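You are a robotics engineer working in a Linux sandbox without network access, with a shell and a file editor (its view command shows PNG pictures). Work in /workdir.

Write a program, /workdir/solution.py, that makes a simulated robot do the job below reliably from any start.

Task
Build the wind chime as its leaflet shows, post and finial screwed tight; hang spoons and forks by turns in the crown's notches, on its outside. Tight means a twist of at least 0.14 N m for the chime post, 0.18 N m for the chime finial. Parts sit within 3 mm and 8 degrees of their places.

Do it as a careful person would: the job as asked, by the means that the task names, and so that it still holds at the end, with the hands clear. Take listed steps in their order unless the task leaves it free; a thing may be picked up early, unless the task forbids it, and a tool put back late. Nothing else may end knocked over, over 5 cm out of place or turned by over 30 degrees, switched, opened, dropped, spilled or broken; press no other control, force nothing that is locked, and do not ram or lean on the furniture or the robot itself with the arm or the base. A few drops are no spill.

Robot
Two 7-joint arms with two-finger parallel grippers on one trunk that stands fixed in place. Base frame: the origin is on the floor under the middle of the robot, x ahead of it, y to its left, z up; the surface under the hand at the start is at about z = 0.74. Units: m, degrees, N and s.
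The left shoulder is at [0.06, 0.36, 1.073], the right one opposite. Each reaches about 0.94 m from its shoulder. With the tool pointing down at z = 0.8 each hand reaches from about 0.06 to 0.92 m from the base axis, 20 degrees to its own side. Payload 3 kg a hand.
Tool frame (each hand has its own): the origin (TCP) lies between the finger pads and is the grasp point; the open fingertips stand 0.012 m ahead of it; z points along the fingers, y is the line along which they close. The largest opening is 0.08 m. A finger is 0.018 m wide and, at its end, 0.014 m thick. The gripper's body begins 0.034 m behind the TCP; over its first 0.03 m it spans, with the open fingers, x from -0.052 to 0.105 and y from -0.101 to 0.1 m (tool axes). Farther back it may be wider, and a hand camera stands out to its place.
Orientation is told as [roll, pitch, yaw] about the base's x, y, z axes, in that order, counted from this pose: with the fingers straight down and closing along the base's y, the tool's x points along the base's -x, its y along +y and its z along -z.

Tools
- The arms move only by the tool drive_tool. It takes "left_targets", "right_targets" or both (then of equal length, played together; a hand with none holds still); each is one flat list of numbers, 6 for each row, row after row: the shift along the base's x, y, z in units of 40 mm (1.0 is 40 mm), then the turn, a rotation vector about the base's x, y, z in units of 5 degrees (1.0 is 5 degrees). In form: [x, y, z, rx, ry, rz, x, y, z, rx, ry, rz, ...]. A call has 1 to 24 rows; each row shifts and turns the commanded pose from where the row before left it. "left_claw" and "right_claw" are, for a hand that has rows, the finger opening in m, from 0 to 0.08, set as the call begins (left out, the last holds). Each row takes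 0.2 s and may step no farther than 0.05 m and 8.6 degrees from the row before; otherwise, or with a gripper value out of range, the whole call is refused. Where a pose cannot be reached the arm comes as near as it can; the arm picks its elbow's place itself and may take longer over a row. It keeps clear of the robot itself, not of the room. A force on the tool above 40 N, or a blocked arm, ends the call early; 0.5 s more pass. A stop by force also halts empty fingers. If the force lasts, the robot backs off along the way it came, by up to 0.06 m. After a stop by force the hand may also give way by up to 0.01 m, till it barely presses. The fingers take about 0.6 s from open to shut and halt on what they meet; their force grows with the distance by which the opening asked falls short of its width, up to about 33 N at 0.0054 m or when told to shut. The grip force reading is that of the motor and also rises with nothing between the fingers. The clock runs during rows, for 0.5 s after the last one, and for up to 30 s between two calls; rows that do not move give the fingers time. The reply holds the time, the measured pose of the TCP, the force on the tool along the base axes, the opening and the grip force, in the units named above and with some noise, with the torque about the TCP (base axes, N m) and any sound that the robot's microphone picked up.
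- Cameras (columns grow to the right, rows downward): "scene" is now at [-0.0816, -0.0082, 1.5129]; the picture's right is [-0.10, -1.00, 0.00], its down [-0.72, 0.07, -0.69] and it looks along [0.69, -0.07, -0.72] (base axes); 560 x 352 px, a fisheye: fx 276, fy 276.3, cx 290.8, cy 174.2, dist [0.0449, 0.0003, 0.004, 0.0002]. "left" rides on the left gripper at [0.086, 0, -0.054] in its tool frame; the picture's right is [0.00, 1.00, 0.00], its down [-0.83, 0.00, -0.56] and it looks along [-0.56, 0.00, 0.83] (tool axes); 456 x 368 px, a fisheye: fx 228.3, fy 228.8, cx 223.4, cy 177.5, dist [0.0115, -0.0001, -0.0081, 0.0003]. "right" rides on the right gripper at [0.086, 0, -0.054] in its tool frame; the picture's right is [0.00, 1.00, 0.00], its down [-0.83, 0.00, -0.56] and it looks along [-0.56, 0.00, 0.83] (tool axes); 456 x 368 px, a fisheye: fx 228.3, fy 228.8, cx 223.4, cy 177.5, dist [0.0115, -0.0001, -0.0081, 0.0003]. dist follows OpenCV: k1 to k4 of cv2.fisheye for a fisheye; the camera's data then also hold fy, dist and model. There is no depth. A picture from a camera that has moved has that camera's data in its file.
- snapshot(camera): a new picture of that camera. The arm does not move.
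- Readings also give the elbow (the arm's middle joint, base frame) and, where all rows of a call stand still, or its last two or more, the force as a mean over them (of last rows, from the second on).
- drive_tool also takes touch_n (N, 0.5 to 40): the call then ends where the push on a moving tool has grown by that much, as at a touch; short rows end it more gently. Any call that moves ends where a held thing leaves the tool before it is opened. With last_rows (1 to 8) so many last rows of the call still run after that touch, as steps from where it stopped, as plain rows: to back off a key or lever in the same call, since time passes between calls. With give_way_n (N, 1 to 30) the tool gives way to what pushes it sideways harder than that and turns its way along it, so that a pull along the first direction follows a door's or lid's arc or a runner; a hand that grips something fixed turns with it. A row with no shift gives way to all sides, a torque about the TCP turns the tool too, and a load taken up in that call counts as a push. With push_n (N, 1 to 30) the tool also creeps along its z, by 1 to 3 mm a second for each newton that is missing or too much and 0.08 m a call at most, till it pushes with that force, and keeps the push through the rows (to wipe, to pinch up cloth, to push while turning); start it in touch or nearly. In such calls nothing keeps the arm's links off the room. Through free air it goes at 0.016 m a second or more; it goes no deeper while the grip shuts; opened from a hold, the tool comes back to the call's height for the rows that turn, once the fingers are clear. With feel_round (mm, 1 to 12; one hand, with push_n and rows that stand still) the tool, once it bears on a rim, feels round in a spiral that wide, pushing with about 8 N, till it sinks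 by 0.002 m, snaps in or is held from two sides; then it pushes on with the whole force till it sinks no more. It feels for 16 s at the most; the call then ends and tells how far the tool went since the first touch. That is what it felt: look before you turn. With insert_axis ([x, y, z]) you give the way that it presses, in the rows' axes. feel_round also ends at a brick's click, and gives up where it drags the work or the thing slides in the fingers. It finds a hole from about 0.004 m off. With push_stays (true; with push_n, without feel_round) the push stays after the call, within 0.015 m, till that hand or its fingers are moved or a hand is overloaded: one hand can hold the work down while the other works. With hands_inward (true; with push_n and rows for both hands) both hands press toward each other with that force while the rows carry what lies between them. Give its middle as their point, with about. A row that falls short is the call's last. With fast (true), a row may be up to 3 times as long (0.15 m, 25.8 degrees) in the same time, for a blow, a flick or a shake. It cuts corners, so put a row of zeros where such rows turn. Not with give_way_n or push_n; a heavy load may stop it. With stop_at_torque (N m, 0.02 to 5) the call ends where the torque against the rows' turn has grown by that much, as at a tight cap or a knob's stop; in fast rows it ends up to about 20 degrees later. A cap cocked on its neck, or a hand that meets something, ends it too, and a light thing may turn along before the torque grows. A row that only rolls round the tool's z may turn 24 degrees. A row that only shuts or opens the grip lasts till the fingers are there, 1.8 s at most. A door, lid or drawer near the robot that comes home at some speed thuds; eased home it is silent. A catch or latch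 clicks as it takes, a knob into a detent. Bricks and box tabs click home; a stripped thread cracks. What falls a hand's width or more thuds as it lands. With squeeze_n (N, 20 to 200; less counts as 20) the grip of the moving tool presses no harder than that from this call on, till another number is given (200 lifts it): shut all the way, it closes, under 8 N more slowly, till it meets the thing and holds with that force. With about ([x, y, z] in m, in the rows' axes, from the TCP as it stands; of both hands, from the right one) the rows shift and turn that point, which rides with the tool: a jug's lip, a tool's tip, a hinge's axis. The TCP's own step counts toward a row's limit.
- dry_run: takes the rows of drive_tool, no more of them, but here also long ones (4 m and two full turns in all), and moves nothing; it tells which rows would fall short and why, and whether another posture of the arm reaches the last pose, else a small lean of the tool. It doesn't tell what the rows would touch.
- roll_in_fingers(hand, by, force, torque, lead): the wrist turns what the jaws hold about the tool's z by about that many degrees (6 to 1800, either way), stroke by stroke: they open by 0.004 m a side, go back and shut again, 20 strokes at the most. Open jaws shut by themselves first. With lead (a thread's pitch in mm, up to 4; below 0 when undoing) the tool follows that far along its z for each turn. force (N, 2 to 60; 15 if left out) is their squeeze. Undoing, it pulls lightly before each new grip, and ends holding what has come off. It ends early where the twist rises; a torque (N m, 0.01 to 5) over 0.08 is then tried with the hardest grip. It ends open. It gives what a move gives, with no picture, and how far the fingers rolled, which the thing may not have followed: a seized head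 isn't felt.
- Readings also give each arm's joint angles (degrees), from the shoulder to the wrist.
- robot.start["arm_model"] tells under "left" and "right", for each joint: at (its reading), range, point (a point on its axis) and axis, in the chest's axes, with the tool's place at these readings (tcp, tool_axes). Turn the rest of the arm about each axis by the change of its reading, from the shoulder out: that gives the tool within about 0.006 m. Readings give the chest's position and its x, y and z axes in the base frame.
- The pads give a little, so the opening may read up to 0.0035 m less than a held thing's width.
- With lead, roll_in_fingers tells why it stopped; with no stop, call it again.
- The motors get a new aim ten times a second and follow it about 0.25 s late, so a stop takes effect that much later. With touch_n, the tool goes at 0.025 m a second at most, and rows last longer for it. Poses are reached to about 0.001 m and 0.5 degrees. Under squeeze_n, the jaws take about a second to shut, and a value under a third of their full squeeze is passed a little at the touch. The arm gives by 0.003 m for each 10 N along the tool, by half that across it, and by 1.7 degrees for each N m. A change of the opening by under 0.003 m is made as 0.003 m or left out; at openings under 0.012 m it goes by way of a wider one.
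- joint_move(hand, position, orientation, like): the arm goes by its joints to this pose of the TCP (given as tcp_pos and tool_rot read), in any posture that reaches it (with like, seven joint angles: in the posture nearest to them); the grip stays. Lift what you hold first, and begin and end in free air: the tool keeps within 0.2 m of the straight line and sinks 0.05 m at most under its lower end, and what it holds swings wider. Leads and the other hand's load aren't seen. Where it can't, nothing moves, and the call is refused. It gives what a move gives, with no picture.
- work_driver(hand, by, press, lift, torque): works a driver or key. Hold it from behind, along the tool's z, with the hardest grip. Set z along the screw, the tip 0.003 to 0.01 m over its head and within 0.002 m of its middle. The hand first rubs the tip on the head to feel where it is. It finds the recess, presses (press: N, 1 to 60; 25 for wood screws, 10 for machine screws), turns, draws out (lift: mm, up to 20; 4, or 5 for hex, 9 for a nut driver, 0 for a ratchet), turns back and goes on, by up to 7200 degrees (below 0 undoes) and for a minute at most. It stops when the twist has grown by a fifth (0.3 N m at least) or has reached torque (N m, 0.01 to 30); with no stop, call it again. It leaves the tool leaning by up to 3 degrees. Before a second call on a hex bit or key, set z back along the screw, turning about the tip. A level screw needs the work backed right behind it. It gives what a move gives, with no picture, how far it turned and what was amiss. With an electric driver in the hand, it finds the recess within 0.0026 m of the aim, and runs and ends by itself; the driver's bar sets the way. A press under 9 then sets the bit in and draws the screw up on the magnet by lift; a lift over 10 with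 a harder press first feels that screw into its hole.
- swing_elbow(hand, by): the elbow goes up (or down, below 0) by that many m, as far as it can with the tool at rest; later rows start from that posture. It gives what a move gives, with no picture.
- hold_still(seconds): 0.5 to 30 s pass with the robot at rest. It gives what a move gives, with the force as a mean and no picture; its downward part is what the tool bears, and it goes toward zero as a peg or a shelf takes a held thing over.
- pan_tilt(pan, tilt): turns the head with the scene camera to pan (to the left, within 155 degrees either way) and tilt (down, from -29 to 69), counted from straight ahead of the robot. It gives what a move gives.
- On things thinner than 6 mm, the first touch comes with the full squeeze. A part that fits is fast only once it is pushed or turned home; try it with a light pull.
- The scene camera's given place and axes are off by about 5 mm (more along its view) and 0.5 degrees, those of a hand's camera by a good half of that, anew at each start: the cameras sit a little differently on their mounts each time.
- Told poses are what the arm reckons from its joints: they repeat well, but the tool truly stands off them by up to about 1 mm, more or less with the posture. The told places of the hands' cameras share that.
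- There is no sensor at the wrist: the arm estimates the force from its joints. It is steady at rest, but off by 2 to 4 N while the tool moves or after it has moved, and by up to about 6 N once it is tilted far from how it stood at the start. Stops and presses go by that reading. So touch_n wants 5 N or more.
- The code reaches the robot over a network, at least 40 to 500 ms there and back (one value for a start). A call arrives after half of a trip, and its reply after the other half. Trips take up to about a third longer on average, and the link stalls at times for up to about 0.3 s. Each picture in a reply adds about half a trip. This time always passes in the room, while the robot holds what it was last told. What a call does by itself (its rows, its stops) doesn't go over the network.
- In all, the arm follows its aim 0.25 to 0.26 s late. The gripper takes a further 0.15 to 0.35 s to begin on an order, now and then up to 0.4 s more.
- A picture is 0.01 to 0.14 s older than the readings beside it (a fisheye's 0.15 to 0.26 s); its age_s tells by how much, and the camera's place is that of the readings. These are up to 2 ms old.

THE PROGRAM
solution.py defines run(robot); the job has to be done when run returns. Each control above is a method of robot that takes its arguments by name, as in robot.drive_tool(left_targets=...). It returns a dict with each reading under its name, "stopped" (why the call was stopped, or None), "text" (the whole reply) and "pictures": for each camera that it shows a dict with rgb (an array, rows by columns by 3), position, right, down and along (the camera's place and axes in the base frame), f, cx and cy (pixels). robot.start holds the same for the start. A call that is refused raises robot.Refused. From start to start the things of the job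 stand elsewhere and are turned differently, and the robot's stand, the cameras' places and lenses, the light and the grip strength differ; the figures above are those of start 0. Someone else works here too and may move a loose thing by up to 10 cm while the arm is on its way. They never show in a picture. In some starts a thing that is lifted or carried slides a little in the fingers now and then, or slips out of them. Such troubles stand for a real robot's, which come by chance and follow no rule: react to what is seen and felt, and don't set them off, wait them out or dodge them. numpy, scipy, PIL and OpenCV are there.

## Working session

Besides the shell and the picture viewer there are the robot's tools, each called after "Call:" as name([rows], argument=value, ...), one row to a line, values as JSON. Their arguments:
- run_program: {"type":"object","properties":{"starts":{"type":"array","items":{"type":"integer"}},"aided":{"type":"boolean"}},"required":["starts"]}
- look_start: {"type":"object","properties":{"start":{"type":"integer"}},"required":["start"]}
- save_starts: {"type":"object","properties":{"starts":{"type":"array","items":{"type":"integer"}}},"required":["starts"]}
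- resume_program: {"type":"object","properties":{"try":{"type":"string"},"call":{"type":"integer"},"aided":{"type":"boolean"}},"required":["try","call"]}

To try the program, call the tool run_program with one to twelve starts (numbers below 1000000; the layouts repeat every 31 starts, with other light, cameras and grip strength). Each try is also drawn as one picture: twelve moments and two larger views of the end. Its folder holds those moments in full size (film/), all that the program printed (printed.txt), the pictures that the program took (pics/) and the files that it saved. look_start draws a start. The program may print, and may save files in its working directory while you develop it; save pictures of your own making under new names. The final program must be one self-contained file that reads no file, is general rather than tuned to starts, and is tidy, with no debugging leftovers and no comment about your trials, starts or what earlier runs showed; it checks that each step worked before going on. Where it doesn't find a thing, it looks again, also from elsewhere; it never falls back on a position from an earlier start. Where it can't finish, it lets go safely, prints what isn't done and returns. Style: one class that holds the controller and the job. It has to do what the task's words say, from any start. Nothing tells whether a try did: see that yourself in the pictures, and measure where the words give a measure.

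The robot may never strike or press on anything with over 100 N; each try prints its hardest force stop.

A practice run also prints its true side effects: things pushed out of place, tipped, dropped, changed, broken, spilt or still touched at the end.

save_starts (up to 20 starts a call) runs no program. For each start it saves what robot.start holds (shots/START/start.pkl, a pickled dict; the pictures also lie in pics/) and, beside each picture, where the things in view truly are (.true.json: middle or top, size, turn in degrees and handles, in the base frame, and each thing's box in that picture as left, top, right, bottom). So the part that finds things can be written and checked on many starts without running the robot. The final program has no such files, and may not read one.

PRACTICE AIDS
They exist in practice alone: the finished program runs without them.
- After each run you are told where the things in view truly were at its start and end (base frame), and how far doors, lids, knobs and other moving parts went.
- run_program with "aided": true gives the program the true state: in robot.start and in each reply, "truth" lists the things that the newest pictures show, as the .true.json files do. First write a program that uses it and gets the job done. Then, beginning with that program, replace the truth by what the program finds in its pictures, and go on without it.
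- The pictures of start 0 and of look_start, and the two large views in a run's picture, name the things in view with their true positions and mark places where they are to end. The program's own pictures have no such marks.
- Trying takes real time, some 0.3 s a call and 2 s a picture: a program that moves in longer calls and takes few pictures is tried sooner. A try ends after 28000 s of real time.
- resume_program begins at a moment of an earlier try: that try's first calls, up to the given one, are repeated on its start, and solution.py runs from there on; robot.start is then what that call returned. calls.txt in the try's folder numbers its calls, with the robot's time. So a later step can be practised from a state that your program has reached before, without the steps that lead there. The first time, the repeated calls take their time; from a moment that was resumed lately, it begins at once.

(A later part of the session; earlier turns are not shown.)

```bash
cd /workdir && cat src/e_robot.py
```

```text
# ---------------------------------------------------------------- the controller

SIDE = {"left": 1, "right": -1}
SURVEY = {"left": [(0.50, 0.33, 1.02, 0, 0), (0.50, 0.10, 1.0, 0, 0), (0.62, 0.2, 1.04, 0, -25)],
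          "right": [(0.48, -0.2, 1.0, 0, 0), (0.64, -0.36, 1.04, 0, -25), (0.48, -0.42, 1.0, 0, 0)]}
WORK_AREA = (0.48, -0.6), (0.97, 0.55)
HOMES = {"board": ((0.55, -0.1), (0.95, 0.5)), "rack": ((0.55, -0.6), (0.95, -0.1))}
# What each hand has to find, what it first takes its bearings from, and its turned views as (yaw, y).
LOOKOUT = {"left": (["board", "crown", "foot", "tube", "disc", "bead 1", "bead 2", "post", "dome", "finial"],
                    ["board", "crown", "foot", "tube"], [(-60, 0.34), (60, 0.05)]),
           "right": (["rack"], ["foot", "rack"], [(60, -0.4), (-60, -0.12)])}


class WindChime:
    def __init__(self, robot):
        self.robot = robot
        self.reading = robot.start
        self.shoulder, self.mount, self.cloth, self.views = {}, {}, {}, {}
        for hand in SIDE:
            picture, (tcp, tool) = robot.start["pictures"][hand], self.pose(hand)
            axes = np.array([picture[key] for key in ("right", "down", "along")]) @ tool
            self.mount[hand] = [(picture["position"] - tcp) @ tool, Rotation.from_matrix(axes).as_matrix()]
            self.shoulder[hand] = np.add(robot.start["chest position"], robot.start["arm_model"][hand]["point"][1])
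        self.things = {}  # by name, in the base frame
        self.held = {}  # by hand, in the tool frame
        self.built = []  # the names of what sits on the foot
        self.racked = list(SLOTS)  # the names of what hangs in the rack
        self.lost = []  # the hands and names of what has slipped and is yet to be found
        self.vacated = []  # places and radii where the first pictures show things that may be moved
        self.notches = {}  # for each spoon and fork, the yaw at which the right hand hooks it on
        self.studied = []  # the hands whose cameras are closely calibrated

    # ------------------------------------------------------------ moving

    def pose(self, hand):
        tool = Rotation.from_euler("xyz", self.reading[hand + "_tool_rot"], degrees=True).as_matrix()
        return np.array(self.reading[hand + "_tcp_pos"]), tool @ FINGERS_DOWN

    def outward(self, hand, place):
        return bearing(place - self.shoulder[hand])

    def attitude(self, hand):
        """The hand's yaw, counted on as far as its wrist is wound, and its lean."""
        tcp, tool = self.pose(hand)
        wound = self.outward(hand, tcp) + SIDE[hand] * self.reading[hand + "_joint angles"][6]
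        yaw = wound + wrap(bearing(tool[:, 1]) - 90 - wound)
        return np.array([yaw, np.degrees(np.arctan2(tool[:, 2] @ heading(yaw), -tool[2, 2]))])

    def width(self, hand):
        return self.reading[hand + "_width"]

    def drive(self, hand, rows, width=None, **options):
        """Plays rows of shifts (m) and turns (degrees); tells whether they ran to their end without a touch."""
        goal = self.pose(hand)[0] + np.sum(rows, axis=0)[:3]
        rows = np.array(rows) / [0.04, 0.04, 0.04, 5, 5, 5]
        if width is not None:
            options[hand + "_claw"] = width
        for first in range(0, len(rows), 24):
            options[hand + "_targets"] = rows[first:first + 24].ravel().tolist()
            self.reading = self.robot.drive_tool(**options)
            if hand in self.held and not self.holds(hand, self.held[hand]["kind"]):
                self.lost.append((hand, self.let_go(hand)))
                raise RuntimeError(f"the {self.lost[-1][1]} slipped out of the fingers")
            if "asked" in (self.reading["stopped"] or ""):
                return False
            if self.reading["stopped"]:
                raise RuntimeError(f"the {hand} hand met something")
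        if np.linalg.norm(self.pose(hand)[0] - goal) > 0.012:
            raise RuntimeError(f"the {hand} arm fell short")
        return True

    def shift(self, hand, by, pace=0.01, **options):
        count = int(np.linalg.norm(by) / pace) + 1
        return self.drive(hand, [[*np.divide(by, count), 0, 0, 0]] * count + [[0] * 6], **options)

    def move(self, hand, place, attitude=None, point=np.zeros(3), pace=0.04, spin=7.0, **options):
        """Takes a point of the tool straight to a place while the hand turns to a yaw and lean."""
        (tcp, tool), first = self.pose(hand), self.attitude(hand)
        last = first if attitude is None else np.array(attitude, float)
        slant, start = rotation_vector(tool @ stance(*first).T), tcp + tool @ point
        degrees = np.linalg.norm(last - first) + np.linalg.norm(slant)
        count = int(max(np.linalg.norm(place - start) / pace, degrees / spin)) + 1
        rows = []
        for share in np.linspace(0, 1, count + 1)[1:]:
            next_tool = turn(slant, 1 - share) @ stance(*(first + share * (last - first)))
            next_tcp = start + share * (place - start) - next_tool @ point
            rows.append([*(next_tcp - tcp), *rotation_vector(next_tool @ tool.T)])
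            tcp, tool = next_tcp, next_tool
        return self.drive(hand, rows + [[0] * 6], **options)

    def settle(self, hand, place, attitude=None, point=np.zeros(3), **options):
        """Like move, and then takes out what the arm fell short."""
        if not self.move(hand, place, attitude, point, **options):
            return False
        for _ in range(3):
            tcp, tool = self.pose(hand)
            miss = place - tcp - tool @ point
            if np.hypot(np.linalg.norm(miss[:2]), miss[2] / 2) < 0.4 * MM:
                break
            self.shift(hand, 0.7 * miss)
        return np.linalg.norm(miss) < 3 * MM

    def fingers(self, hand, width):
        self.drive(hand, [[0] * 6] * 5, width)

    def rest(self, hand, seconds=1.0):
        """Waits; gives the force and torque on the tool."""
        self.reading = self.robot.hold_still(seconds=seconds)
        return np.array(self.reading[hand + "_wrist_force"]), np.array(self.reading[hand + "_ft_torque"])

    # ------------------------------------------------------------ keeping clear

    def reaches(self, hand, place, tool):
        flange = place - 0.207 * tool[:, 2] - self.shoulder[hand]
        along = flange @ tool[:, 2]
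        return np.hypot(np.sqrt(flange @ flange - along ** 2) - 0.088, along) < 0.703

    def floor(self, points):
        """The height of the board or the table under points."""
        on_board = inside(self.things["board"], points) > -0.001 if "board" in self.things else 0
        return TABLE + 0.008 * on_board

    def obstacles(self, ignore=()):
        clouds = [surface(thing) - 0.003 * UP * (name == "board")
                  for name, thing in self.things.items() if name not in ignore]
        return np.vstack(clouds + [np.zeros((1, 3))])

    def boxes(self, hand, width):
        boxes = hand_boxes(width)
        if hand in self.held:
            points = surface(self.held[hand])
            boxes = np.vstack([boxes, [np.stack([points.min(0), points.max(0)], 1)]])
        return boxes

    def room(self, boxes, tcp, tool, points):
        ends = corners(boxes, tcp, tool)
        return gap(boxes, tcp, tool, points) if (ends[:, 2] > self.floor(ends) + 0.0005).all() else 0.0

    def best_grip(self, hand, places, boxes, options, ignore=()):
        """Of the (yaw, lean) options, the one with most room at the places and above them.

        Gives it with a small shift of the grasp point that keeps the fingers off the floor and off edges.
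        """
        points, best = self.obstacles(ignore), (-1, None)
        for (yaw, lean), back in itertools.product(options, (0, 0.003, -0.003)):
            tool, wound = stance(yaw, lean), yaw - self.outward(hand, places[0])
            ends = corners(boxes, places[0] - back * heading(yaw), tool)
            rise = max((self.floor(ends) + 0.0015 - ends[:, 2]).max(), 0)
            offset = rise * UP - back * heading(yaw)
            cost = 1e-5 * abs(wound) + 1e-4 * abs(lean) + abs(back) + rise
            if rise > 0.009 or not -115 < -SIDE[hand] * wound < 205 or 0.014 - cost < best[0]:
                continue
            if all(self.reaches(hand, place + h * UP, tool) for place in places for h in (0, 0.08)):
                room = min(self.room(boxes, place + offset + h * UP, tool, points)
                           for place in places for h in (0, 0.02, 0.05, 0.09, 0.14))
                if room > 0.003 and min(room, 0.014) - cost > best[0]:
                    best = min(room, 0.014) - cost, ((yaw, lean), offset)
        return best[1]

    def all_round(self, hand, place, leans):
        return [(self.outward(hand, place) + SIDE[hand] * a, lean) for a in range(-190, 101, 10) for lean in leans]

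    def ceiling(self, hand, way):
        """How high the hand gets over a waypoint (place and attitude); 0 if it is out of reach."""
        return next((z for z in np.arange(1.35, 0.75, -0.01)
                     if self.reaches(hand, at_height(way, z), stance(*way[3:]))), 0)

    def route(self, hand, place, attitude, width):
        """Waypoints that lead from above the hand to above a pose, over or round all things."""
        tcp = self.pose(hand)[0]
        first, last = np.r_[tcp, self.attitude(hand)], np.r_[place, attitude]
        boxes, points = self.boxes(hand, max(self.width(hand), width or 0)), self.obstacles()
        across = np.r_[heading(bearing(place - tcp) + 90), 0, 0]
        detours = [[first + share * (last - first) + aside * across]
                   for aside in (0, 0.1, -0.1, 0.2, -0.2) for share in (0.5, 0.85, 0.15)]
        for margin, via in itertools.product((0.015, 0.004), [[]] + detours):
            ways = np.array([first, *via, last])
            lowest, highest = ways[:, 2].copy(), np.array([self.ceiling(hand, way) for way in ways])
            if not highest[1:-1].all():
                continue
            for level in np.arange(lowest.max(), max(highest.max(), lowest.max()) + 0.01, 0.015):
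                ways[:, 2] = np.maximum(np.minimum(level, highest), lowest)
                path = (way for a, b in zip(ways, ways[1:])
                        for way in np.linspace(a, b, int(np.abs((b - a) / (0.02, 0.02, 0.02, 8, 8)).max()) + 2))
                if all(self.room(boxes, way[:3], stance(*way[3:]), points) > margin for way in path):
                    return list(ways)
        raise RuntimeError(f"the {hand} hand finds no free way")

    def travel(self, hand, place, attitude, width=None):
        """Goes to a pose over and round all things."""
        for way in self.route(hand, place, attitude, width) + [np.r_[place, attitude]]:
            if np.any(np.abs(way - np.r_[self.pose(hand)[0], self.attitude(hand)]) > [0.002, 0.002, 0.002, 1, 1]):
                self.move(hand, way[:3], way[3:], width=width)

    def hover(self, hand, place, attitude, width=None):
        """Goes as near to a pose as it is free and within reach."""
        boxes, points, tool = self.boxes(hand, width or self.width(hand)), self.obstacles(), stance(*attitude)
        place = np.array(place, float)
        for _ in range(100):
            if not self.reaches(hand, place, tool):
                place -= 0.01 * heading(self.outward(hand, place))
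            elif self.room(boxes, place, tool, points) < 0.015:
                place += 0.01 * UP
            else:
                break
        self.travel(hand, place, attitude, width)

    def askew(self, hand):
        """How far the upper arm is twisted; that grows as the hand goes round."""
        return abs(self.reading[hand + "_joint angles"][2])

    def park(self, hand):
        """Takes a hand out of the way, and its elbow back over the arm."""
        side = SIDE[hand]
        place = [0.42, 0.45 * side, 1.05]
        self.travel(hand, np.array(place), (0, 0))
        if self.askew(hand) > 20 and hand not in self.held:
            self.reading = self.robot.joint_move(hand=hand, position=place, orientation=[0, 0, 0],
                                                 like=[-14, -30, 0, 150, 0, 60, -14])

    # ------------------------------------------------------------ seeing

    def look(self, hand):
        picture = self.robot.snapshot(camera=hand)["pictures"][hand]
        return make_view(picture, *self.pose(hand), self.width(hand), self.mount[hand], self.cloth.get(hand))

    def overview(self, hand):
        views = []
        for x, y, z, yaw, lean in SURVEY[hand]:
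            self.hover(hand, (x, y, z), (yaw, lean))
            views.append(self.look(hand))
        self.cloth.setdefault(hand, np.median([view["cloth"] for view in views], axis=0))
        return views

    def note(self, name, thing):
        """Keeps a thing's place, and with it that of whatever stands on it."""
        if name == "foot":
            for other in self.built:
                self.things[other]["place"] = self.things[other]["place"] + thing["place"] - self.things[name]["place"]
        if name == "rack":
            for other in self.racked:
                place = thing["place"] + thing["axes"] @ SLOTS[other]
                self.things[other] = dict(new_thing(other.split()[0], place), axes=thing["axes"])
        self.things[name] = thing

    def identify(self, views, name, low, high):
        """Looks for a thing between two corners, where no other is known; tells whether it is there."""
        kind, best = name.split()[0], (0.55, None)
        finder = plate_candidates if kind in ("board", "rack") else round_candidates
        others = [thing for other, thing in self.things.items()
                  if other != name and other not in self.built and thing["kind"] in GRIPS and "profile" in thing["shape"]]
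        for place, yaw, score in finder(views, SHAPES[kind], low, high, 5):
            if any(apart(place, thing["place"]) < thing["shape"]["profile"][:, 0].max() + 0.008 for thing in others):
                continue
            if finder is round_candidates:
                place = at_height(place, self.floor(place))
            for guess in guesses(kind, place, yaw):
                thing = (finial_pose(views, guess, place[2], True) if kind == "finial"
                         else refit(views, guess, 6, 1.5, *looseness(kind), reaches=(5, 4, 3, 2, 2)))
                merit = thing["support"] + 0.5 * score
                print("   cand", name, place.round(3), round(float(score), 2), round(thing["support"], 2), thing["axes"][:, 2].round(2))  # DEV
                if merit > best[0]:
                    best = merit, thing
        if best[1]:
            self.note(name, best[1])
        return best[1] is not None

    def search(self, hand, name):
        """Finds a thing anew: first round where it was, then all over the table."""
        if name in self.racked:
            name = "rack"
        if name in self.things:
            middle, views = self.things[name]["place"], []
            yaw = self.outward(hand, middle)
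            for aside in (-0.06, 0.06):
                self.hover(hand, at_height(middle, 1.0) - 0.06 * heading(yaw) + aside * heading(yaw + 90), (yaw, 0))
                views.append(self.look(hand))
            if self.identify(views, name, middle[:2] - 0.14, middle[:2] + 0.14):
                return
        for eye in sorted(SIDE, key=lambda other: other != hand):
            if eye != hand:
                self.park(hand)
            found = self.identify(self.overview(eye), name, *WORK_AREA)
            if eye != hand:
                self.park(eye)
            if found:
                return
        raise RuntimeError(f"the {name} is not to be found")

    def study_finial(self):
        """Sees from three sides, close by, how the finial rests, unless that is known."""
        for _ in range(3):
            thing, views = self.things["finial"], []
            if "views" in thing:
                return
            middle = point_of(thing, KNURL)
            for wound in (-130, -40, 50):
                yaw = self.outward("left", middle) + wound
                self.hover("left", middle + 0.045 * UP + 0.02 * heading(yaw), (yaw, 0), 0.08)
                views.append(self.look("left"))
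            floors = np.unique(self.floor(middle + np.array([0.006 * heading(a) for a in range(0, 360, 45)])))
            thing = max((dict(finial_pose(views, thing, floor, True), views=views, floor=floor) for floor in floors),
                        key=lambda other: other["support"])
            print("  finial", thing["place"], round(bearing(thing["axes"][:, 2])), round(np.degrees(np.arccos(thing["axes"][2, 2]))), thing["floor"], round(thing["support"], 2))  # DEV
            if thing["support"] > 0.5:
                self.things["finial"] = thing
            else:
                self.search("left", "finial")

    def follow(self, views, thing, reaches):
        """Fits a loose thing anew as the hand comes nearer; its support tells whether it is still there."""
        if "views" in thing:
            there = overlap([colour_window(views[-1], "brass", point_of(thing, KNURL))], thing) ** 2
            return dict(finial_pose(thing["views"] + views, thing, thing["floor"], False), support=there)
        return refit(views, thing, 3, 0.7, *looseness(thing["kind"]), reaches=reaches)

    def grounded(self, thing):
        """A thing as it was seen, but no lower than the table or the board lets it be."""
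        points = surface(thing)
        return dict(thing, place=thing["place"] + max(np.min(self.floor(points)) - points[:, 2].min(), 0) * UP)

    def calibrate(self, hand, views, names):
        """Finds how the hand's camera truly sits, from things seen with the hand turned variously."""
        names, mount = [name for name in names if name in self.things], list(self.mount[hand])
        things = [dict(self.things[name]) for name in names]
        for name, thing in zip(names, things):
            thing["place"] = at_height(thing["place"], TABLE if name == "rack" else self.floor(thing["place"]))
            thing["slack"] = np.array([0.006, 0.006, 0.0003, 0, 0, looseness(name)[1]])
        fit(views, things, (6, 5, 4, 3, 3, 2, 2, 1.5), mount)
        print("mount", hand, (mount[0] * 1000).round(2), [round(t["support"], 2) for t in things], things[0]["place"])  # DEV
        if max((thing["support"] for thing in things), default=0) < 0.5:
            return False
        self.mount[hand] = mount
        for name, thing in zip(names, things):
            self.note(name, thing)
        return True

    def survey(self):
        """Finds all things of the job."""
        for hand in SIDE:
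            self.move(hand, at_height(self.pose(hand)[0], 1.08), width=0.08)
        self.park("right")
        for hand, (names, marks, extra) in LOOKOUT.items():
            views = self.views[hand] = self.overview(hand)
            for name in marks:
                if name not in self.things:
                    self.identify(views, name, *HOMES.get(name, WORK_AREA))
            for yaw, y in extra:
                self.hover(hand, (0.66, y, 1.04), (yaw, 0))
                views.append(self.look(hand))
            self.calibrate(hand, views, marks[hand == "left":])
            for name in names:
                if name not in self.things or name == "board":
                    if not self.identify(views, name, *HOMES.get(name, WORK_AREA)):
                        self.search(hand, name)
            self.park(hand)
        self.vacated = [(self.things["foot"]["place"], 0.078), (self.things["finial"]["place"], 0.04)]
```

```bash
cd /workdir && sed -n 1,330p src/f_job.py
```

```text
    # ------------------------------------------------------------ taking hold and letting go

    def in_hand(self, hand):
        """The held thing in the base frame."""
        (tcp, tool), thing = self.pose(hand), self.held[hand]
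        return dict(thing, place=tcp + tool @ thing["place"], axes=tool @ thing["axes"])

    def note_held(self, hand, thing):
        """Keeps how a thing lies in the hand; the fingers have centred it."""
        tcp, tool = self.pose(hand)
        held = dict(thing, place=(thing["place"] - tcp) @ tool, axes=tool.T @ thing["axes"])
        held["axes"] = turn(np.cross(held["axes"][:, 2], (0, 1, 0)), -np.degrees(held["axes"][1, 2])) @ held["axes"]
        held["place"] = (grasp_point(thing) - tcp) @ tool * (1, 0, 1) - grasp_point(held) + held["place"]
        self.held[hand] = held

    def holds(self, hand, kind):
        return abs(self.width(hand) + 0.001 - GRIPS[kind][1] * MM) < 0.0035

    def let_go(self, hand):
        """Counts the held thing among the others again; gives its name."""
        thing = self.in_hand(hand)
        thing.pop("views", None)
        del self.held[hand]
        self.things[thing["name"]] = thing
        return thing["name"]

    def release(self, hand):
        name = self.let_go(hand)
        self.fingers(hand, self.width(hand) + 0.014)
        return name

    def close_in(self, hand, name, plan):
        """Brings the open fingers round a thing, watching it; tells whether they got there."""
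        if name == "finial":
            self.study_finial()
        if self.askew(hand) > 35:
            self.park(hand)
        thing, views = self.things[name], []
        grip = plan(thing)
        if grip is None:
            return False
        self.hover(hand, grasp_point(thing) + 0.075 * UP, grip[0], 0.08)
        for rise, reaches in ((0.03, (6, 5, 4, 3, 2, 2)), (0, (4, 3, 2, 2, 1.5)), (None, (2, 1.5, 1.5))):
            views.append(self.look(hand))
            thing = self.follow(views, thing, reaches)
            print("  close", name, thing["place"].round(4), thing["axes"][:, 2].round(3), round(thing["support"], 2))  # DEV
            if thing["support"] < 0.35:
                break
            self.note(name, self.grounded(thing))
            place = grasp_point(self.things[name]) + grip[1]
            if rise is None:
                return self.settle(hand, place, pace=0.002)
            options = dict(pace=0.005, touch_n=7) if rise == 0 else {}
            if not self.move(hand, place + rise * UP, grip[0], width=opening_for(thing), **options):
                break
        self.shift(hand, 0.04 * UP)
        return False

    def grasp(self, hand, name, plan):
        """Shuts the fingers on a thing; `plan` gives the grip for the thing as it was last seen."""
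        for _ in range(3):
            if self.close_in(hand, name, plan):
                self.fingers(hand, 0)
                if self.holds(hand, self.things[name]["kind"]):
                    self.note_held(hand, dict(self.things.pop(name), name=name, lean=self.attitude(hand)[1]))
                    return
                self.fingers(hand, opening_for(self.things[name]))
                self.shift(hand, 0.04 * UP)
            self.search(hand, name)
        raise RuntimeError(f"the {name} could not be grasped")

    def check_held(self, hand):
        """Sees whether the held thing has slid in the fingers."""
        before = self.in_hand(hand)
        spin = looseness(before["kind"])[1] * stands(before)
        thing = refit([self.look(hand)], before, 2, 0.3, 1.5, spin, reaches=(3, 2, 2, 1.5, 1.5))
        old = self.held[hand]  # DEV
        print("  held", (old["place"] * 1000).round(2), ((thing["place"] - self.pose(hand)[0]) @ self.pose(hand)[1] * 1000).round(2), old["axes"][:, 2].round(3), (thing["axes"][:, 2] @ self.pose(hand)[1]).round(3), round(thing["support"], 2))  # DEV
        if before["kind"] not in ("bead", "finial"):
            self.note_held(hand, thing)

    def free_ground(self):
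        """A grid on the table, and how far from each place the bare cloth reaches."""
        grid = ground_grid((0.42, -0.4), (0.96, 0.6), GRID) + TABLE * UP
        cloth, seen = colour_plan(self.views["left"] + self.views["right"], "cloth", grid)
        free = ndimage.binary_fill_holes(ndimage.median_filter(cloth > 0.3 * seen, 3))
        for place, radius in self.vacated:
            free |= np.linalg.norm(grid - place, axis=-1) < radius
        free &= (inside(self.things["board"], grid) < 0) & (inside(self.things["rack"], grid) < 0)
        return grid, ndimage.distance_transform_edt(np.pad(free, 1))[1:-1, 1:-1] * GRID

    def put_down(self, chime):
        """Sets the part in the left hand on a free patch away from the chime, fit to be taken up again."""
        held, lean = self.held["left"], self.upright(0)[1]
        if abs(lean) > 30:
            lean = wrap(lean + 90, 180)
        grid, cloth = self.free_ground()
        spots = grid[::3, ::3].reshape(-1, 3)
        free = np.min([np.maximum(cloth[::3, ::3].ravel(), inside(self.things["board"], spots)),
                       spatial.cKDTree(self.obstacles(["board"])[:, :2]).query(spots[:, :2])[0],
                       np.linalg.norm(spots - chime, axis=1) / 2 - 0.06,
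                       0.8 - np.linalg.norm((spots - self.shoulder["left"])[:, :2], axis=1)], axis=0)
        lowest = (surface(held) @ stance(0, lean).T)[:, 2].min()
        loose = [name for name in ("post", *STACK) if name not in self.built]
        for spot in spots[np.argsort(-free)[:120:3]]:
            place, options = at_height(spot, self.floor(spot) - lowest + 0.002), []
            for attitude in self.all_round("left", place, [lean])[::2]:
                tool = stance(*attitude)
                laid = dict(held, place=place + tool @ held["place"], axes=tool @ held["axes"])
                options += [attitude] * bool(stands(laid) or self.part_grip(laid, loose))
            grip = self.best_grip("left", [place], self.boxes("left", opening_for(held)), options)
            if grip:
                self.hover("left", place + 0.03 * UP, grip[0])
                self.move("left", place - 0.002 * UP, grip[0], pace=0.003, touch_n=5)
                self.release("left")
                self.shift("left", 0.04 * UP)
                return
        raise RuntimeError(f"there is no room to set down the {held['name']}")

    def part_grip(self, thing, ignore, leans=(0,)):
        """A grip of the left hand in which a standing or lying part can be held upright."""
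        options = self.all_round("left", thing["place"], leans)
        if not stands(thing):
            options = [(bearing(thing["axes"][:, 2]) + 360 * k, -46) for k in (-1, 0, 1) if thing["axes"][2, 2] > -0.17]
        return self.best_grip("left", [grasp_point(thing)], hand_boxes(opening_for(thing)), options, ignore)

    def aside_grip(self, thing, ignore):
        """A grip of the left hand in which a part can be set down again, standing or lying level."""
        options = self.all_round("left", thing["place"], (0, 10, 20))
        if not stands(thing):
            droop = -np.degrees(np.arcsin(thing["axes"][2, 2]))
            options = [(bearing(thing["axes"][:, 2]) + 180 * k, lean) for k in range(-2, 3)
                       for lean in range(-36, 25, 6) if -40 < lean + droop * (-1) ** k < 18]
        return self.best_grip("left", [grasp_point(thing)], hand_boxes(opening_for(thing)), options, ignore)

    def make_room(self, name, plan, chime):
        """Lays aside another part if that is in the way of a grip; tells whether the grip can be had."""
        if name == "finial":
            self.study_finial()
        thing = self.things[name]
        if plan(thing, [name]):
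            return True
        for other in reversed(STACK):
            if other not in self.built and plan(thing, [name, other]):
                self.lay_aside(other, chime)
                return True
        return False

    def lay_aside(self, name, chime):
        self.grasp("left", name, lambda thing: self.aside_grip(thing, [name]))
        self.shift("left", 0.03 * UP)
        self.put_down(chime)

    # ------------------------------------------------------------ the foot

    def spot_margins(self):
        """Places on the table, and by what margin the foot could be pulled to each and built on there."""
        (grid, free), rack = self.free_ground(), self.things["rack"]
        free = free - 0.07
        way = np.linspace(self.things["foot"]["place"], grid, 12)[2:]
        way = ndimage.map_coordinates(free, np.moveaxis((way - grid[0, 0])[..., :2] / GRID, -1, 0), order=1).min(0)
        left, right = (np.linalg.norm((grid - self.shoulder[hand])[..., :2], axis=-1) for hand in SIDE)
        beside_rack = np.linalg.norm(grid - rack["place"] - rack["axes"] @ (-0.04, 0.195, 0), axis=-1)
        margins = [2 * free, 6 * way, 0.775 - left, 0.69 - right, (beside_rack - 0.08) / 2, (-inside(rack, grid) - 0.09) / 2]
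        return grid.reshape(-1, 3), np.min(margins, axis=0).ravel()

    def slide_foot(self, spot):
        """Pulls the foot by its stud toward a spot, if it can be with a finger behind the stud."""
        def plan(foot):
            start = grasp_point(foot)
            way = (at_height(spot, start[2]) - start) * (1 if across else min(1, 0.05 / apart(spot, start)))
            options = self.all_round(hand, start, (0, 10, 20, 26))
            options = [o for o in options if not across or abs(wrap(o[0] - bearing(way) - 90, 180)) < 16]
            return self.best_grip(hand, np.linspace(start, start + way, 4), hand_boxes(opening_for(foot)), options, ["foot"])

        for across, hand in itertools.product((True, False), ("right", "left")):
            if plan(self.things["foot"]):
                self.study_foot(hand)
                self.grasp(hand, "foot", plan)
                way = at_height(spot - self.in_hand(hand)["place"], 0)
                self.shift(hand, way * (1 if across else min(1, 0.05 / np.linalg.norm(way))), pace=0.012)
                self.release(hand)
                self.shift(hand, 0.07 * UP, pace=0.03)
                self.chime_in_place(hand, 8)
                self.find_lost()
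                self.park(hand)
                return
        raise RuntimeError("the foot's stud is out of reach")

    def chime_in_place(self, hand, slack=2):
        """Looks whether the foot is within some millimetres of where it was; counts it as lost if not."""
        foot = dict(self.things["foot"], behind=[self.things[name] for name in self.built if name in STACK])
        foot = refit([self.look(hand)], foot, slack, 0.1, reaches=(slack + 3, slack + 1, 4, 3, 2, 2))
        print("  chime", foot["place"], round(foot["support"], 2))  # DEV
        if foot["support"] < 0.4:
            self.lost.append((hand, "foot"))
        elif slack > 2:
            self.note("foot", self.grounded(dict(foot, behind=[])))
        return foot["support"] >= 0.4

    def study_foot(self, hand):
        """Calibrates a hand's camera closely on the foot, unless that is done."""
        if hand in self.studied:
            return
        foot, views = self.things["foot"]["place"], []
        for wound, lean, back in ((-70, 0, 0), (0, 0, 0), (70, 0, 0), (0, 30, 0.05)):
            yaw = self.outward(hand, foot) + wound
            self.hover(hand, foot + 0.085 * UP - back * heading(yaw), (yaw, lean), 0.08)
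            views.append(self.look(hand))
        if self.calibrate(hand, views, ["foot"]):
            self.studied.append(hand)
        else:
            self.search(hand, "foot")

    def clear_way(self, spot):
        """Lays aside what is in the foot's way to a spot, and the finial if it would lie under the chime."""
        way = np.linspace(self.things["foot"]["place"], spot, 12)[:, :2]
        for name in STACK:
            points = surface(self.things[name])[:, None, :2]
            crowded = name == "finial" and apart(self.things[name]["place"], spot) < 0.18
            if crowded or np.linalg.norm(points - way, axis=-1).min() < 0.074:
                if self.make_room(name, self.aside_grip, spot):
                    self.lay_aside(name, spot)
                self.park("left")

    def place_foot(self):
        """Brings the foot to where both hands can work all round it."""
        for _ in range(10):
            foot = self.things["foot"]["place"]
            spots, merit = self.spot_margins()
            spot = spots[merit.argmax()]
            print("spot", spot, merit.max().round(3), apart(spot, self.shoulder["right"]))  # DEV
            if merit[np.linalg.norm(spots - foot, axis=1).argmin()] < min(merit.max() - 0.012, 0.01):
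                self.clear_way(spot)
                self.slide_foot(spot)
                continue
            for hand in ("right", "left"):
                self.study_foot(hand)
                self.park(hand)
            if len(self.studied) == 2 and apart(foot, self.things["foot"]["place"]) < 0.01:
                return self.clear_way(self.things["foot"]["place"])
        raise RuntimeError("the foot does not stay where it can be built on")

    # ------------------------------------------------------------ threading

    def take_part(self, name, height):
        """Lifts a part with the left hand so that it can be held upright at a height over the foot."""
        foot = self.things["foot"]["place"]
        over = foot + (height + 0.025 + GRIPS[name.split()[0]][0] * MM) * UP
        yaw = self.outward("left", over)
        leans = [lean for lean in (0, 8, 16, 24, 28) if self.reaches("left", over, stance(yaw, lean))]

        def plan(thing, ignore=(name,)):
            return self.part_grip(thing, ignore, leans)

        if "left" not in self.held:
            for _ in range(3):
                if self.make_room(name, plan, foot):
                    break
                self.make_room(name, self.aside_grip, foot)
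                self.lay_aside(name, foot)
            self.grasp("left", name, plan)
            base = self.in_hand("left")["place"]
            self.shift("left", 0.03 * UP)
            if name in ("post", "tube"):
                self.things.setdefault("peg of the " + name, new_thing("peg", base))
        self.check_held("left")
        return yaw - 45 * (self.upright(yaw)[1] > 35)

    def upright(self, yaw):
        """The attitude at which the part in the left hand stands upright."""
        axis = self.held["left"]["axes"][:, 2]
        return yaw, np.degrees(np.arctan2(-axis[0], -axis[2]))

    def sight_tip(self, yaw, height, length):
        """Looks at the stud or the post's tip from two sides, with the next part in the hand."""
        attitude = self.upright(yaw)
        for _ in range(3):
            foot, views = self.things["foot"], []
            shape = dict(profile=lathe((3.9, (height - length) / MM), (3.9, height / MM))) if length else foot["shape"]
            base = stance(*attitude) @ self.held["left"]["place"]
            for aside in (0.055, -0.055):
                self.hover("left", point_of(foot, height + 0.025) - base + aside * heading(yaw + 90), attitude)
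                views.append(self.look("left"))
            tip = refit(views, dict(foot, shape=shape), 3, 0.7, reaches=(5, 4, 3, 2, 1.5, 1.5))
            print("  tip", tip["place"].round(4), round(tip["support"], 2))  # DEV
            if tip["support"] > 0.35:
                self.note("foot", dict(foot, place=at_height(tip["place"], foot["place"][2])))
                self.check_held("left")
                return point_of(tip, height)
            self.search("left", "foot")
        raise RuntimeError("the chime is not to be seen")

    def peck(self, tip, attitude, first, last, step):
        """Lowers the held part's bore from one depth on the tip to another, trying places round about."""
        base, axes = self.held["left"]["place"], turn(UP, attitude[0])
        for x, y in PECKS:
            aim = tip + axes @ (x * step, y * step, -first)
            self.settle("left", aim, attitude if (x, y) == (0, 0) and first < 0 else None, base, pace=0.006)
            self.shift("left", (first - last) * UP, pace=0.001, touch_n=5)
            reached = self.in_hand("left")["place"]
            print("  peck", first, x, y, ((reached - tip) @ axes * 1000).round(1), self.reading["left_wrist_force"], bool(self.reading["stopped"]))  # DEV
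            if tip[2] - reached[2] > first + 0.0065:
                return at_height(reached, tip[2])
            self.shift("left", (aim[2] - reached[2]) * UP)
        self.shift("left", 0.03 * UP)
        raise RuntimeError(f"the {self.held['left']['name']} does not go on")

    def thread(self, name, height, length):
        """Puts a part's bore over the stud or the post's tip; gives the tip and the hand's attitude."""
        yaw = self.take_part(name, height)
        if name == "crown":
            notch = bearing(stance(*self.upright(yaw)) @ self.held["left"]["axes"][:, 0])
            yaw += wrap(self.first_notch() - notch, 45)
        tip = self.sight_tip(yaw, height, length)
        attitude = self.upright(yaw)
        self.move("left", tip + 0.02 * UP, attitude, self.held["left"]["place"], pace=0.02)
        return self.peck(tip, attitude, -0.003, 0.006, 0.0007), attitude

    def build_in(self, name, height):
        self.things[name] = dict(self.things[name], place=point_of(self.things["foot"], height))
        if name not in self.built:
            self.built.append(name)

    def find_on_post(self, hand, name):
        """Looks for a part at its seat and where it may catch above; tells whether it is on the post."""
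        foot, kind, seat = self.things["foot"], name.split()[0], STACK[name] * MM
        yaw = self.outward(hand, foot["place"])
        self.hover(hand, point_of(foot, POST_TOP + 0.02) - 0.05 * heading(yaw), (yaw, 0), 0.08)
```

```bash
cd /workdir && sed -n 330,610p src/f_job.py; cat dev/debug.py dev/ed.py dev/r.py dev/v.py
```

```text
        self.hover(hand, point_of(foot, POST_TOP + 0.02) - 0.05 * heading(yaw), (yaw, 0), 0.08)
        view = self.look(hand)
        fits = [refit([view], guess, 0.7, 3, 0, looseness(kind)[1], (5, 4, 3, 2, 2))
                for height in (seat, POST_TOP - 0.012, POST_TOP) for guess in guesses(kind, point_of(foot, height), 0)]
        part = max(fits, key=lambda thing: thing["support"])
        print("  seat", name, ((part["place"] - point_of(foot, seat)) * 1000).round(1), [round(t["support"], 2) for t in fits])  # DEV
        if part["support"] > 0.45:
            self.things[name] = part
            if abs(part["place"][2] - point_of(foot, seat)[2]) < 0.003:
                self.build_in(name, seat)
        return part["support"] > 0.45

    def stack_part(self, name):
        """Slides a part down the post to its seat."""
        if name in self.built:
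            return
        seat = STACK[name] * MM
        tip, attitude = self.thread(name, POST_TOP, min(POST_TOP - seat, 0.06))
        self.peck(tip, attitude, 0.007, 0.017, 0.0005)
        drop = self.in_hand("left")["place"][2] - (tip[2] - POST_TOP + seat) - 0.002
        way = min(drop, self.pose("left")[0][2] - tip[2] + 0.028)
        self.shift("left", -way * UP, pace=0.004, touch_n=10)
        if drop - way > 0.06:
            self.lower_aslant(name, seat + TABLE + 0.025, attitude[0] - 75)
        else:
            self.lost.append(("left", self.release("left")))
            self.shift("left", (tip[2] + 0.03 - self.pose("left")[0][2]) * UP)
        self.find_lost()
        if name not in self.built:
            raise RuntimeError(f"the {name} is not on its seat")

    def lower_aslant(self, name, lowest, yaw):
        """Tips the hand aside of the post, round the part in its fingers, and takes that down."""
        hand, attitude = "left", (yaw, 58)
        part = self.in_hand(hand)
        tcp, tool = self.pose(hand)
        pivot = point_of(part, min(part["shape"]["profile"][:, 1].max() - 0.004, (tcp - part["place"])[2]))
        self.lost.append((hand, self.let_go(hand)))
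        self.move(hand, pivot, attitude, (pivot - tcp) @ tool, spin=3)
        tcp, boxes = self.pose(hand)[0], hand_boxes(0.04)
        points, way = self.obstacles(["post", name]), 0
        while way < part["place"][2] - lowest and self.room(boxes, tcp - way * UP, stance(*attitude), points) > 0.008:
            way += 0.005
        self.shift(hand, -way * UP, pace=0.005, touch_n=12)
        self.fingers(hand, 0.04)
        self.shift(hand, 0.03 * UP - 0.07 * heading(yaw), pace=0.02)

    # ------------------------------------------------------------ screwing

    def straddle(self, height):
        """Brings the open fingers down round what stands on the chime's axis at a height."""
        foot = self.things["foot"]
        attitude = self.outward("left", foot["place"]), 0
        self.travel("left", point_of(foot, height + 0.045), attitude, 0.045)
        if not self.settle("left", point_of(foot, height), attitude, pace=0.005, touch_n=7):
            raise RuntimeError("something is in the way over the chime")

    def roll(self, name, degrees):
        """Screws down what is between the fingers; tells whether its twist has risen."""
        self.reading = self.robot.roll_in_fingers(hand="left", by=degrees, force=15, lead=1.25)
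        if "nothing" in (self.reading["stopped"] or ""):
            self.built.remove(name)
            self.lost.append(("left", name))
            raise RuntimeError(f"the {name} has fallen off")
        return bool(self.reading["stopped"])

    def fit_post(self):
        """Stands the post on the stud, screws it down by its shaft and tightens it."""
        if "post" not in self.built:
            self.thread("post", STUD_TOP, 0)
            self.release("left")
            self.shift("left", 0.04 * UP)
            self.build_in("post", POST_BASE)
        self.straddle(POST_TOP - 0.012)
        self.roll("post", 1150)
        self.shift("left", 0.05 * UP)
        self.tighten_post()

    def tighten_post(self):
        """Turns the post by its thick socket, from the side."""
        hand, lean, point = "left", -72, np.array([0, 0, 0.004])
        if self.askew(hand) > 35:
            self.park(hand)
        socket = point_of(self.things["foot"], 0.053)
        boxes, points = hand_boxes(0.04), self.obstacles(["foot", "post"])

        def room(first):
            return min(self.room(boxes, socket + out * (heading(yaw) + 0.3 * UP), stance(yaw, lean), points)
                       for yaw in (first, first - 20, first - 40) for out in (0, 0.03, 0.07))

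        first = max(self.outward(hand, socket) - np.arange(105, 170, 8), key=lambda yaw: min(room(yaw), 0.015))
        last = first - 40
        self.hover(hand, socket + 0.11 * heading(first) + 0.3 * UP, (first, 0), 0.04)
        self.move(hand, socket + 0.09 * heading(first) + 0.15 * UP, (first, lean))
        self.move(hand, socket + 0.06 * heading(first) + 0.02 * UP, (first, lean))
        if not self.chime_in_place(hand):
            raise RuntimeError("the chime has been moved")
        for _ in range(2):
            if not self.settle(hand, socket, (first, lean), point, pace=0.005, touch_n=9):
                raise RuntimeError("something is in the way of the post's socket")
            self.look(hand)  # DEV
            self.fingers(hand, 0)
            if abs(self.width(hand) - 0.0245) > 0.003:
                raise RuntimeError("the fingers miss the post's socket")
            self.move(hand, socket, (last, lean), point, spin=2)
            before = self.rest(hand)  # DEV
            self.fingers(hand, 0.04)
            print("twist", before, self.rest(hand))  # DEV
        self.move(hand, socket + 0.07 * heading(last) + 0.03 * UP, (last, lean))
        view = self.look(hand)
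        foot, post = (refit([view], self.things[name], 2, 3) for name in ("foot", "post"))
        print("  post", (post["place"] - point_of(foot, POST_BASE)) * 1000, round(foot["support"], 2), round(post["support"], 2))  # DEV
        self.move(hand, socket + 0.1 * heading(last) + 0.2 * UP, (last, lean))
        self.move(hand, socket + 0.11 * heading(first) + 0.3 * UP, (first, 0))

    def fit_finial(self):
        """Sets the finial on the post and screws it down."""
        seat = STACK["finial"] * MM
        if "finial" not in self.built:
            tip, attitude = self.thread("finial", POST_TOP, 0.012)
            self.shift("left", -0.004 * UP, pace=0.001, touch_n=5)
            print("  sunk", (tip - self.in_hand("left")["place"]) * 1000)  # DEV
            self.release("left")
            self.shift("left", -0.05 * self.pose("left")[1][:, 2])
            self.things["finial"]["axes"] = np.eye(3)
            self.build_in("finial", seat)
        self.straddle(seat + 0.018)
        if not any(self.roll("finial", 1080) for _ in range(4)):
            raise RuntimeError("the finial does not go down its thread")
        self.shift("left", 0.05 * UP)
        self.finial_gap()
        self.tighten_finial()

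    def finial_gap(self):
        """Sees how far the finial stands above its seat."""
        seat = point_of(self.things["foot"], STACK["finial"] * MM)
        window = colour_window(self.look("left"), "brass", seat + 0.016 * UP)
        fits = [(overlap([window], new_thing("finial", seat + gap * UP)), gap) for gap in np.arange(-3, 13) * MM]
        print("  gap", max(fits))  # DEV
        return max(fits)[1]

    def tighten_finial(self):
        """Turns the finial with the hardest grip till the fingers slip or the chime turns along."""
        for _ in range(3):
            self.straddle(STACK["finial"] * MM + 0.012)
            self.fingers("left", 0)
            self.drive("left", [[0, 0, 0, 0, 0, -1.5]] * 10)
            self.fingers("left", 0.036)
            self.fingers("left", 0)
            tight = not self.drive("left", [[0, 0, 0, 0, 0, -1.5]] * 10, stop_at_torque=0.22)
            self.fingers("left", 0.045)
            self.shift("left", 0.05 * UP)
            self.finial_gap()
            print("twist finial", tight)  # DEV
            if tight:
                break
        self.park("left")

    # ------------------------------------------------------------ hanging the cutlery

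    def first_notch(self):
        """The right hand's yaw from which on its wrist can serve eight notches."""
        return self.outward("right", self.things["foot"]["place"]) - 112.5

    def count_notches(self):
        """Sees how the crown is turned, and gives the spoons every other notch and the forks those between."""
        if not self.find_on_post("right", "crown"):
            raise RuntimeError("the crown is not to be seen")
        first = self.first_notch()
        first += wrap(bearing(self.things["crown"]["axes"][:, 0]) - first, 45)
        self.notches = {name: first + 45 * k for name, k in zip(SLOTS, (1, 3, 5, 7, 0, 2, 4, 6))}

    def hung_at(self, name):
        """A spoon or fork as it hangs in its notch."""
        crown, yaw = self.things["crown"], self.notches[name]
        drift = wrap(bearing(crown["axes"][:, 0]) - yaw, 45)
        self.notches = {other: notch + drift for other, notch in self.notches.items()}
        return new_thing(name.split()[0], crown["place"] - 0.0745 * heading(yaw + drift) + 0.0357 * UP, yaw + drift)

    def unhook(self, name):
        """Takes a spoon or fork off its rail."""
        def plan(thing):
            options = [(bearing(thing["axes"][:, 0]), lean) for lean in (0, 4, 8, 12, 18, 24)]
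            return self.best_grip("right", [grasp_point(thing)], hand_boxes(opening_for(thing)), options, [name])

        self.grasp("right", name, plan)
        self.racked.remove(name)
        self.shift("right", 0.016 * UP, pace=0.004)
        self.shift("right", -0.018 * heading(self.attitude("right")[0]), pace=0.005)
        self.shift("right", 0.04 * UP, pace=0.02)

    def hang(self, name):
        """Hooks a spoon or fork into its notch."""
        hand = "right"
        if hand not in self.held:
            self.unhook(name)
        views, lean = [], self.held[hand]["lean"]
        inward = np.sign(wrap(self.notches[name] - self.outward(hand, self.things["foot"]["place"])))
        for out, rise, aside in ((0.028, 0.025, 0.03 * inward), (0.021, 0.021, 0)):
            goal = self.hung_at(name)
            attitude = self.notches[name], lean
            place = goal["place"] - stance(*attitude) @ self.held[hand]["place"] + goal["axes"] @ (-out, aside, rise)
            if views:
                self.move(hand, place, attitude, pace=0.015)
            else:
                self.hover(hand, place, attitude)
            views.append(self.look(hand))
            crown = refit(views, self.things["crown"], 2, 1, 0.3, 4, (6, 5, 4, 3, 2, 1.5))
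            print("  crown", crown["place"], round(bearing(crown["axes"][:, 0]), 1), round(crown["support"], 2))  # DEV
            if crown["support"] < 0.4:
                self.lost += [(hand, "crown"), (hand, "foot")]
                raise RuntimeError("the crown is not where it was")
            self.things["crown"] = crown
        self.check_held(hand)
        goal = self.hung_at(name)
        hook = point_of(self.held[hand], -0.03)
        self.settle(hand, point_of(goal, -0.03) + 0.019 * UP, (self.notches[name], lean), hook, pace=0.005)
        self.shift(hand, -0.0195 * UP, pace=0.002, touch_n=5)
        print("  hook", (self.in_hand(hand)["place"] - goal["place"]) @ goal["axes"] * 1000)  # DEV
        self.release(hand)
        self.shift(hand, 0.03 * UP - 0.01 * heading(self.notches[name]))
        hung = refit([self.look(hand)], goal, 1.5, 1.5, 3, 3)
        print("  hung", (hung["place"] - goal["place"]) @ goal["axes"] * 1000, hung["axes"][:, 2], round(hung["support"], 2))  # DEV
        self.things[name] = goal
        self.built.append(name)

    # ------------------------------------------------------------ the whole job

    def find_lost(self):
        """Looks for what has left the fingers or was not in its place."""
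        while self.lost:
            hand, name = self.lost[-1]
            near = apart(self.things[name]["place"], self.things["foot"]["place"]) < 0.02
            if not (name in STACK and (near or name in self.built) and self.find_on_post(hand, name)):
                self.search(hand, name)
            self.lost.pop()

    def recover(self):
        """After a mishap: takes the hands clear, sets down a part that is still held, and looks for what is lost."""
        for hand in SIDE:
            if hand in self.held:
                self.shift(hand, 0.03 * UP, pace=0.005, touch_n=10)
            elif self.room(hand_boxes(0.08), *self.pose(hand), self.obstacles()) < 0.02:
                self.fingers(hand, min(max(self.width(hand), 0.04), 0.08))
                self.shift(hand, -0.05 * self.pose(hand)[1][:, 2], pace=0.005, touch_n=10)
        if "left" in self.held and self.held["left"]["kind"] not in ("post", "tube"):
            self.put_down(self.things["foot"]["place"])
        for hand in SIDE:
            self.park(hand)
        self.find_lost()

    def attempt(self, step, *arguments):
        """Tries a step up to four times; tells whether it worked."""
        for again in range(4):
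            try:
                if again:
                    self.recover()
                step(*arguments)
                return True
            except (RuntimeError, self.robot.Refused) as trouble:
                print("Trouble:", trouble)
        return False

    def run(self):
        steps = [("find the parts", self.survey), ("place the foot", self.place_foot),
                 ("screw on the post", self.fit_post),
                 *((f"put on the {name}", self.stack_part, name) for name in list(STACK)[:-1]),
                 ("screw on the finial", self.fit_finial),
                 ("find the notches", self.count_notches), *((f"hang {name}", self.hang, name) for name in SLOTS),
                 ("take the hand clear", self.park, "right")]
        while steps and self.attempt(*steps[0][1:]):
            steps.pop(0)
        if steps:
            print("Not done:", ", ".join(step[0] for step in steps))


def run(robot):
    WindChime(robot).run()


# ======== development wrapper
import pickle as _pk, time as _tm, traceback as _tb
np.set_printoptions(precision=4, suppress=True, linewidth=200)
_LOG = dict(views=[], n=0, depth=0, stage='')
def _fmt(a):
    if isinstance(a, np.ndarray): return str(a.round(4).tolist())
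    if isinstance(a, (tuple, list)): return '(' + ','.join(_fmt(x) for x in a[:6]) + ')'
    if isinstance(a, (float, np.floating)): return '%.4g' % a
    if callable(a) or isinstance(a, dict): return '.'
    return str(a)
class _Robot:
    def __init__(s, r): s._r = r; s.start = r.start; s.Refused = r.Refused
    def __getattr__(s, n):
        def f(**k):
            r = getattr(s._r, n)(**k); _LOG['n'] += 1
            h = k.get('hand') or ('left' if 'left_targets' in k else 'right' if 'right_targets' in k else None)
            if 'truth' in r and n == 'snapshot': _LOG['truth'] = r['truth']
            if n != 'snapshot':
                extra = [l for l in r['text'].split('\n') if not l.startswith(('t:', 'left_', 'right_', 'chest', 'head', 'left joints', 'right joints'))]
                if h: print('      .%d %s %s t%.0f' % (_LOG['n'], n[:5], h[0], r['t']), r[h + '_tcp_pos'], r[h + '_tool_rot'], 'F', r[h + '_wrist_force'], 'Tz', r[h + '_ft_torque'][2], 'w', r[h + '_width'], r[h + '_grip_force'], 'q', *[round(x) for x in r[h + '_joint angles']])
                for l in extra: print('    >>', _LOG['n'], l[:260])
            return r
        return f
def _wrap(name):
    old = getattr(WindChime, name)
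    def f(self, *a, **k):
        print(' ' * _LOG['depth'] + '#%d' % _LOG['n'], name, *[_fmt(x) for x in a if not (isinstance(x, list) and x and isinstance(x[0], dict))])
        _LOG['depth'] += 1; was = _LOG['stage']; _LOG['stage'] = was + '/' + name + ''.join(' ' + x for x in a if isinstance(x, str))
        if _LOG['depth'] == 1: _pk.dump({k: ({n: {a: b for a, b in t.items() if a != 'views'} for n, t in v.items()} if k in ('things', 'held') else v) for k, v in self.__dict__.items() if k not in ('robot', 'reading', 'views')}, open('state_%d.pkl' % _LOG['n'], 'wb'))
        try: return old(self, *a, **k)
        finally: _LOG['depth'] -= 1; _LOG['stage'] = was
    setattr(WindChime, name, f)
_QUIET = 'run askew grounded aside_grip free_ground follow part_grip ceiling first_notch route pose outward attitude width drive shift move settle fingers rest reaches floor obstacles boxes room best_grip note let_go hung_at build_in spot_margins all_round travel hover look in_hand note_held holds upright identify overview attempt steps'.split()
for _n in [n for n in vars(WindChime) if not n.startswith('_') and n not in _QUIET]: _wrap(_n)
_look = WindChime.look
def _look2(self, hand):
    v = _look(self, hand)
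    strip = lambda t: {k: x for k, x in t.items() if k in ('kind', 'place', 'axes', 'name')}
    _LOG['views'].append(dict(n=_LOG['n'], stage=_LOG['stage'], hand=hand, pic=_LOG['pic'], tcp=v['tcp'], tool=v['tool'], width=v['width'], mount=list(self.mount[hand]), cloth=v['cloth'],
        things={n: strip(t) for n, t in self.things.items()}, held={h: strip(t) for h, t in self.held.items()}, truth=_LOG.pop('truth', None)))
    print('      view', len(_LOG['views']) - 1)
    return v
WindChime.look = _look2
_mv = make_view
def make_view(picture, *a):
    _LOG['pic'] = picture
    return _mv(picture, *a)
def run(robot):
    import contextlib, io
    c = WindChime(_Robot(robot)); t0 = _tm.process_time(); o = io.StringIO(); end = ''
    with contextlib.redirect_stdout(o):
        try: _script(c)
        except Exception: end = _tb.format_exc(); print(end)
    open('log.txt', 'w').write(o.getvalue())
    print(*[l for l in o.getvalue().split('\n') if l.startswith(('Not done', 'Trouble'))], end[-160:], 'END cpu %.0f' % (_tm.process_time() - t0), sep='\n')
    _pk.dump(_LOG['views'], open('views.pkl', 'wb'))
def _script(c): c.run()
def sub(path, old, new):
    path='/workdir/src/'+path if '/' not in path else path
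    s=open(path).read(); assert s.count(old)==1,(path,s.count(old),old[:70]); open(path,'w').write(s.replace(old,new))
def method(path, name, new):
    """replace a whole method (or function) by name"""
    import re
    path='/workdir/src/'+path; s=open(path).read()
    m=re.search(r'^( *)def %s\(' % name, s, re.M); ind=m.group(1)
    e=re.compile(r'^(?: {0,%d})\S' % len(ind), re.M).search(s, s.index('\n', m.start())+1)
    end=e.start() if e else len(s)
    tail=s[m.start():end]; blanks=tail[len(tail.rstrip('\n')):]
    open(path,'w').write(s[:m.start()]+(new.strip('\n')+blanks if new.strip() else '')+s[end:])
from v import *
def views(run):
    L=pickle.load(open(glob.glob(f'/workdir/runs/{run}/views.pkl')[0],'rb'))
    for r in L:
        for t in list(r['things'].values())+list(r['held'].values()): t['shape']=SHAPES[t['kind']]
    return L
def mk(r,mount=None):
    v=make_view(r['pic'],r['tcp'],r['tool'],r['width'],mount or r['mount'],r['cloth']); v['raw']=r['pic']['rgb']; return v
def tru(r,n): return [t for t in r['truth'] or [] if n in t['name']]
def raw(r,k=1): return cv2.resize(np.ascontiguousarray(r['pic']['rgb'][::-1,::-1,::-1]),None,fx=k,fy=k)
import sys,pickle,glob
sys.path.insert(0,'/workdir/dev')
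import tools as T
_src=''.join(open(f).read() for f in sorted(glob.glob('/workdir/src/*.py'))); open('/workdir/tmp/all.py','w').write(_src); exec(compile(_src,'/workdir/tmp/all.py','exec'))
np.set_printoptions(precision=4,suppress=True,linewidth=200)
CAMERA_PLACE = np.array([0.0864, 0.0, -0.0545])
CAMERA_AXES = np.array([[0, 1, 0], [-0.8272, 0, -0.5619], [-0.5619, 0, 0.8272]])
def nominal(): return [CAMERA_PLACE.copy(),CAMERA_AXES.copy()]
def oldview(p,width=0.08,mount=None,read=None,h=None):
    if read: tcp=np.array(read[h+'_tcp_pos']); R=T.rpy(*read[h+'_tool_rot']); width=read[h+'_width']
    else:
        R=Rotation.from_matrix(np.array([p['right'],p['down'],p['along']]).T@CAMERA_AXES).as_matrix(); tcp=p['position']-R@CAMERA_PLACE
    v=make_view(p,tcp,R,width,mount or nominal()); v['raw']=p['rgb']; return v
def overlay(v,things,size=420,pad=8,dots=True,box=None):
    O=[outline(v,t) for t in things]; P=np.vstack([o[1] for o in O])
    if len(P)==0: P=project(v,things[0]['place'])[None]
    c=(P.min(0)+P.max(0))/2; half=(P.max(0)-P.min(0)).max()/2+pad
    if box: c,half=project(v,np.array(box[0],float)),box[1]
    k=size/2/half; M=np.array([[-k,0,size/2+k*c[0]],[0,-k,size/2+k*c[1]]])
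    raw=v['raw'] if 'raw' in v else v['rgb'].astype(np.uint8)
    im=cv2.warpAffine(np.ascontiguousarray(raw[...,::-1]),M,(size,size),flags=cv2.INTER_CUBIC)
    if dots:
        for p in P: cv2.circle(im,tuple(np.round((M@[p[0],p[1],1])*8).astype(int)),8,(255,255,0),-1,cv2.LINE_AA,3)
    return im
def save(ims,n=4,name='a'): cv2.imwrite(f'/workdir/tmp/{name}.png',T.tile(ims,n))
def plane(v,o,ex,ey,w,h,res,grid=0.005):
    u=(np.arange(int(w/res))-int(w/res)/2+.5)*res; y=(np.arange(int(h/res))-int(h/res)/2+.5)*res
    P=np.asarray(o,float)+u[None,:,None]*np.asarray(ex,float)+y[:,None,None]*np.asarray(ey,float)
    uv=project(v,P).astype(np.float32)
    im=cv2.remap(np.ascontiguousarray(v['raw'][...,::-1]),uv[...,0],uv[...,1],cv2.INTER_CUBIC)
    H,W=im.shape[:2]
    for i in range(-40,41):
        for j in range(-40,41):
            x=int(round(W/2-.5+i*grid/res)); y=int(round(H/2-.5+j*grid/res))
            if 0<=x<W and 0<=y<H: cv2.circle(im,(x,y),2 if i==j==0 else 1,(255,255,0) if (i and j) else (255,0,255),-1)
    return im
```

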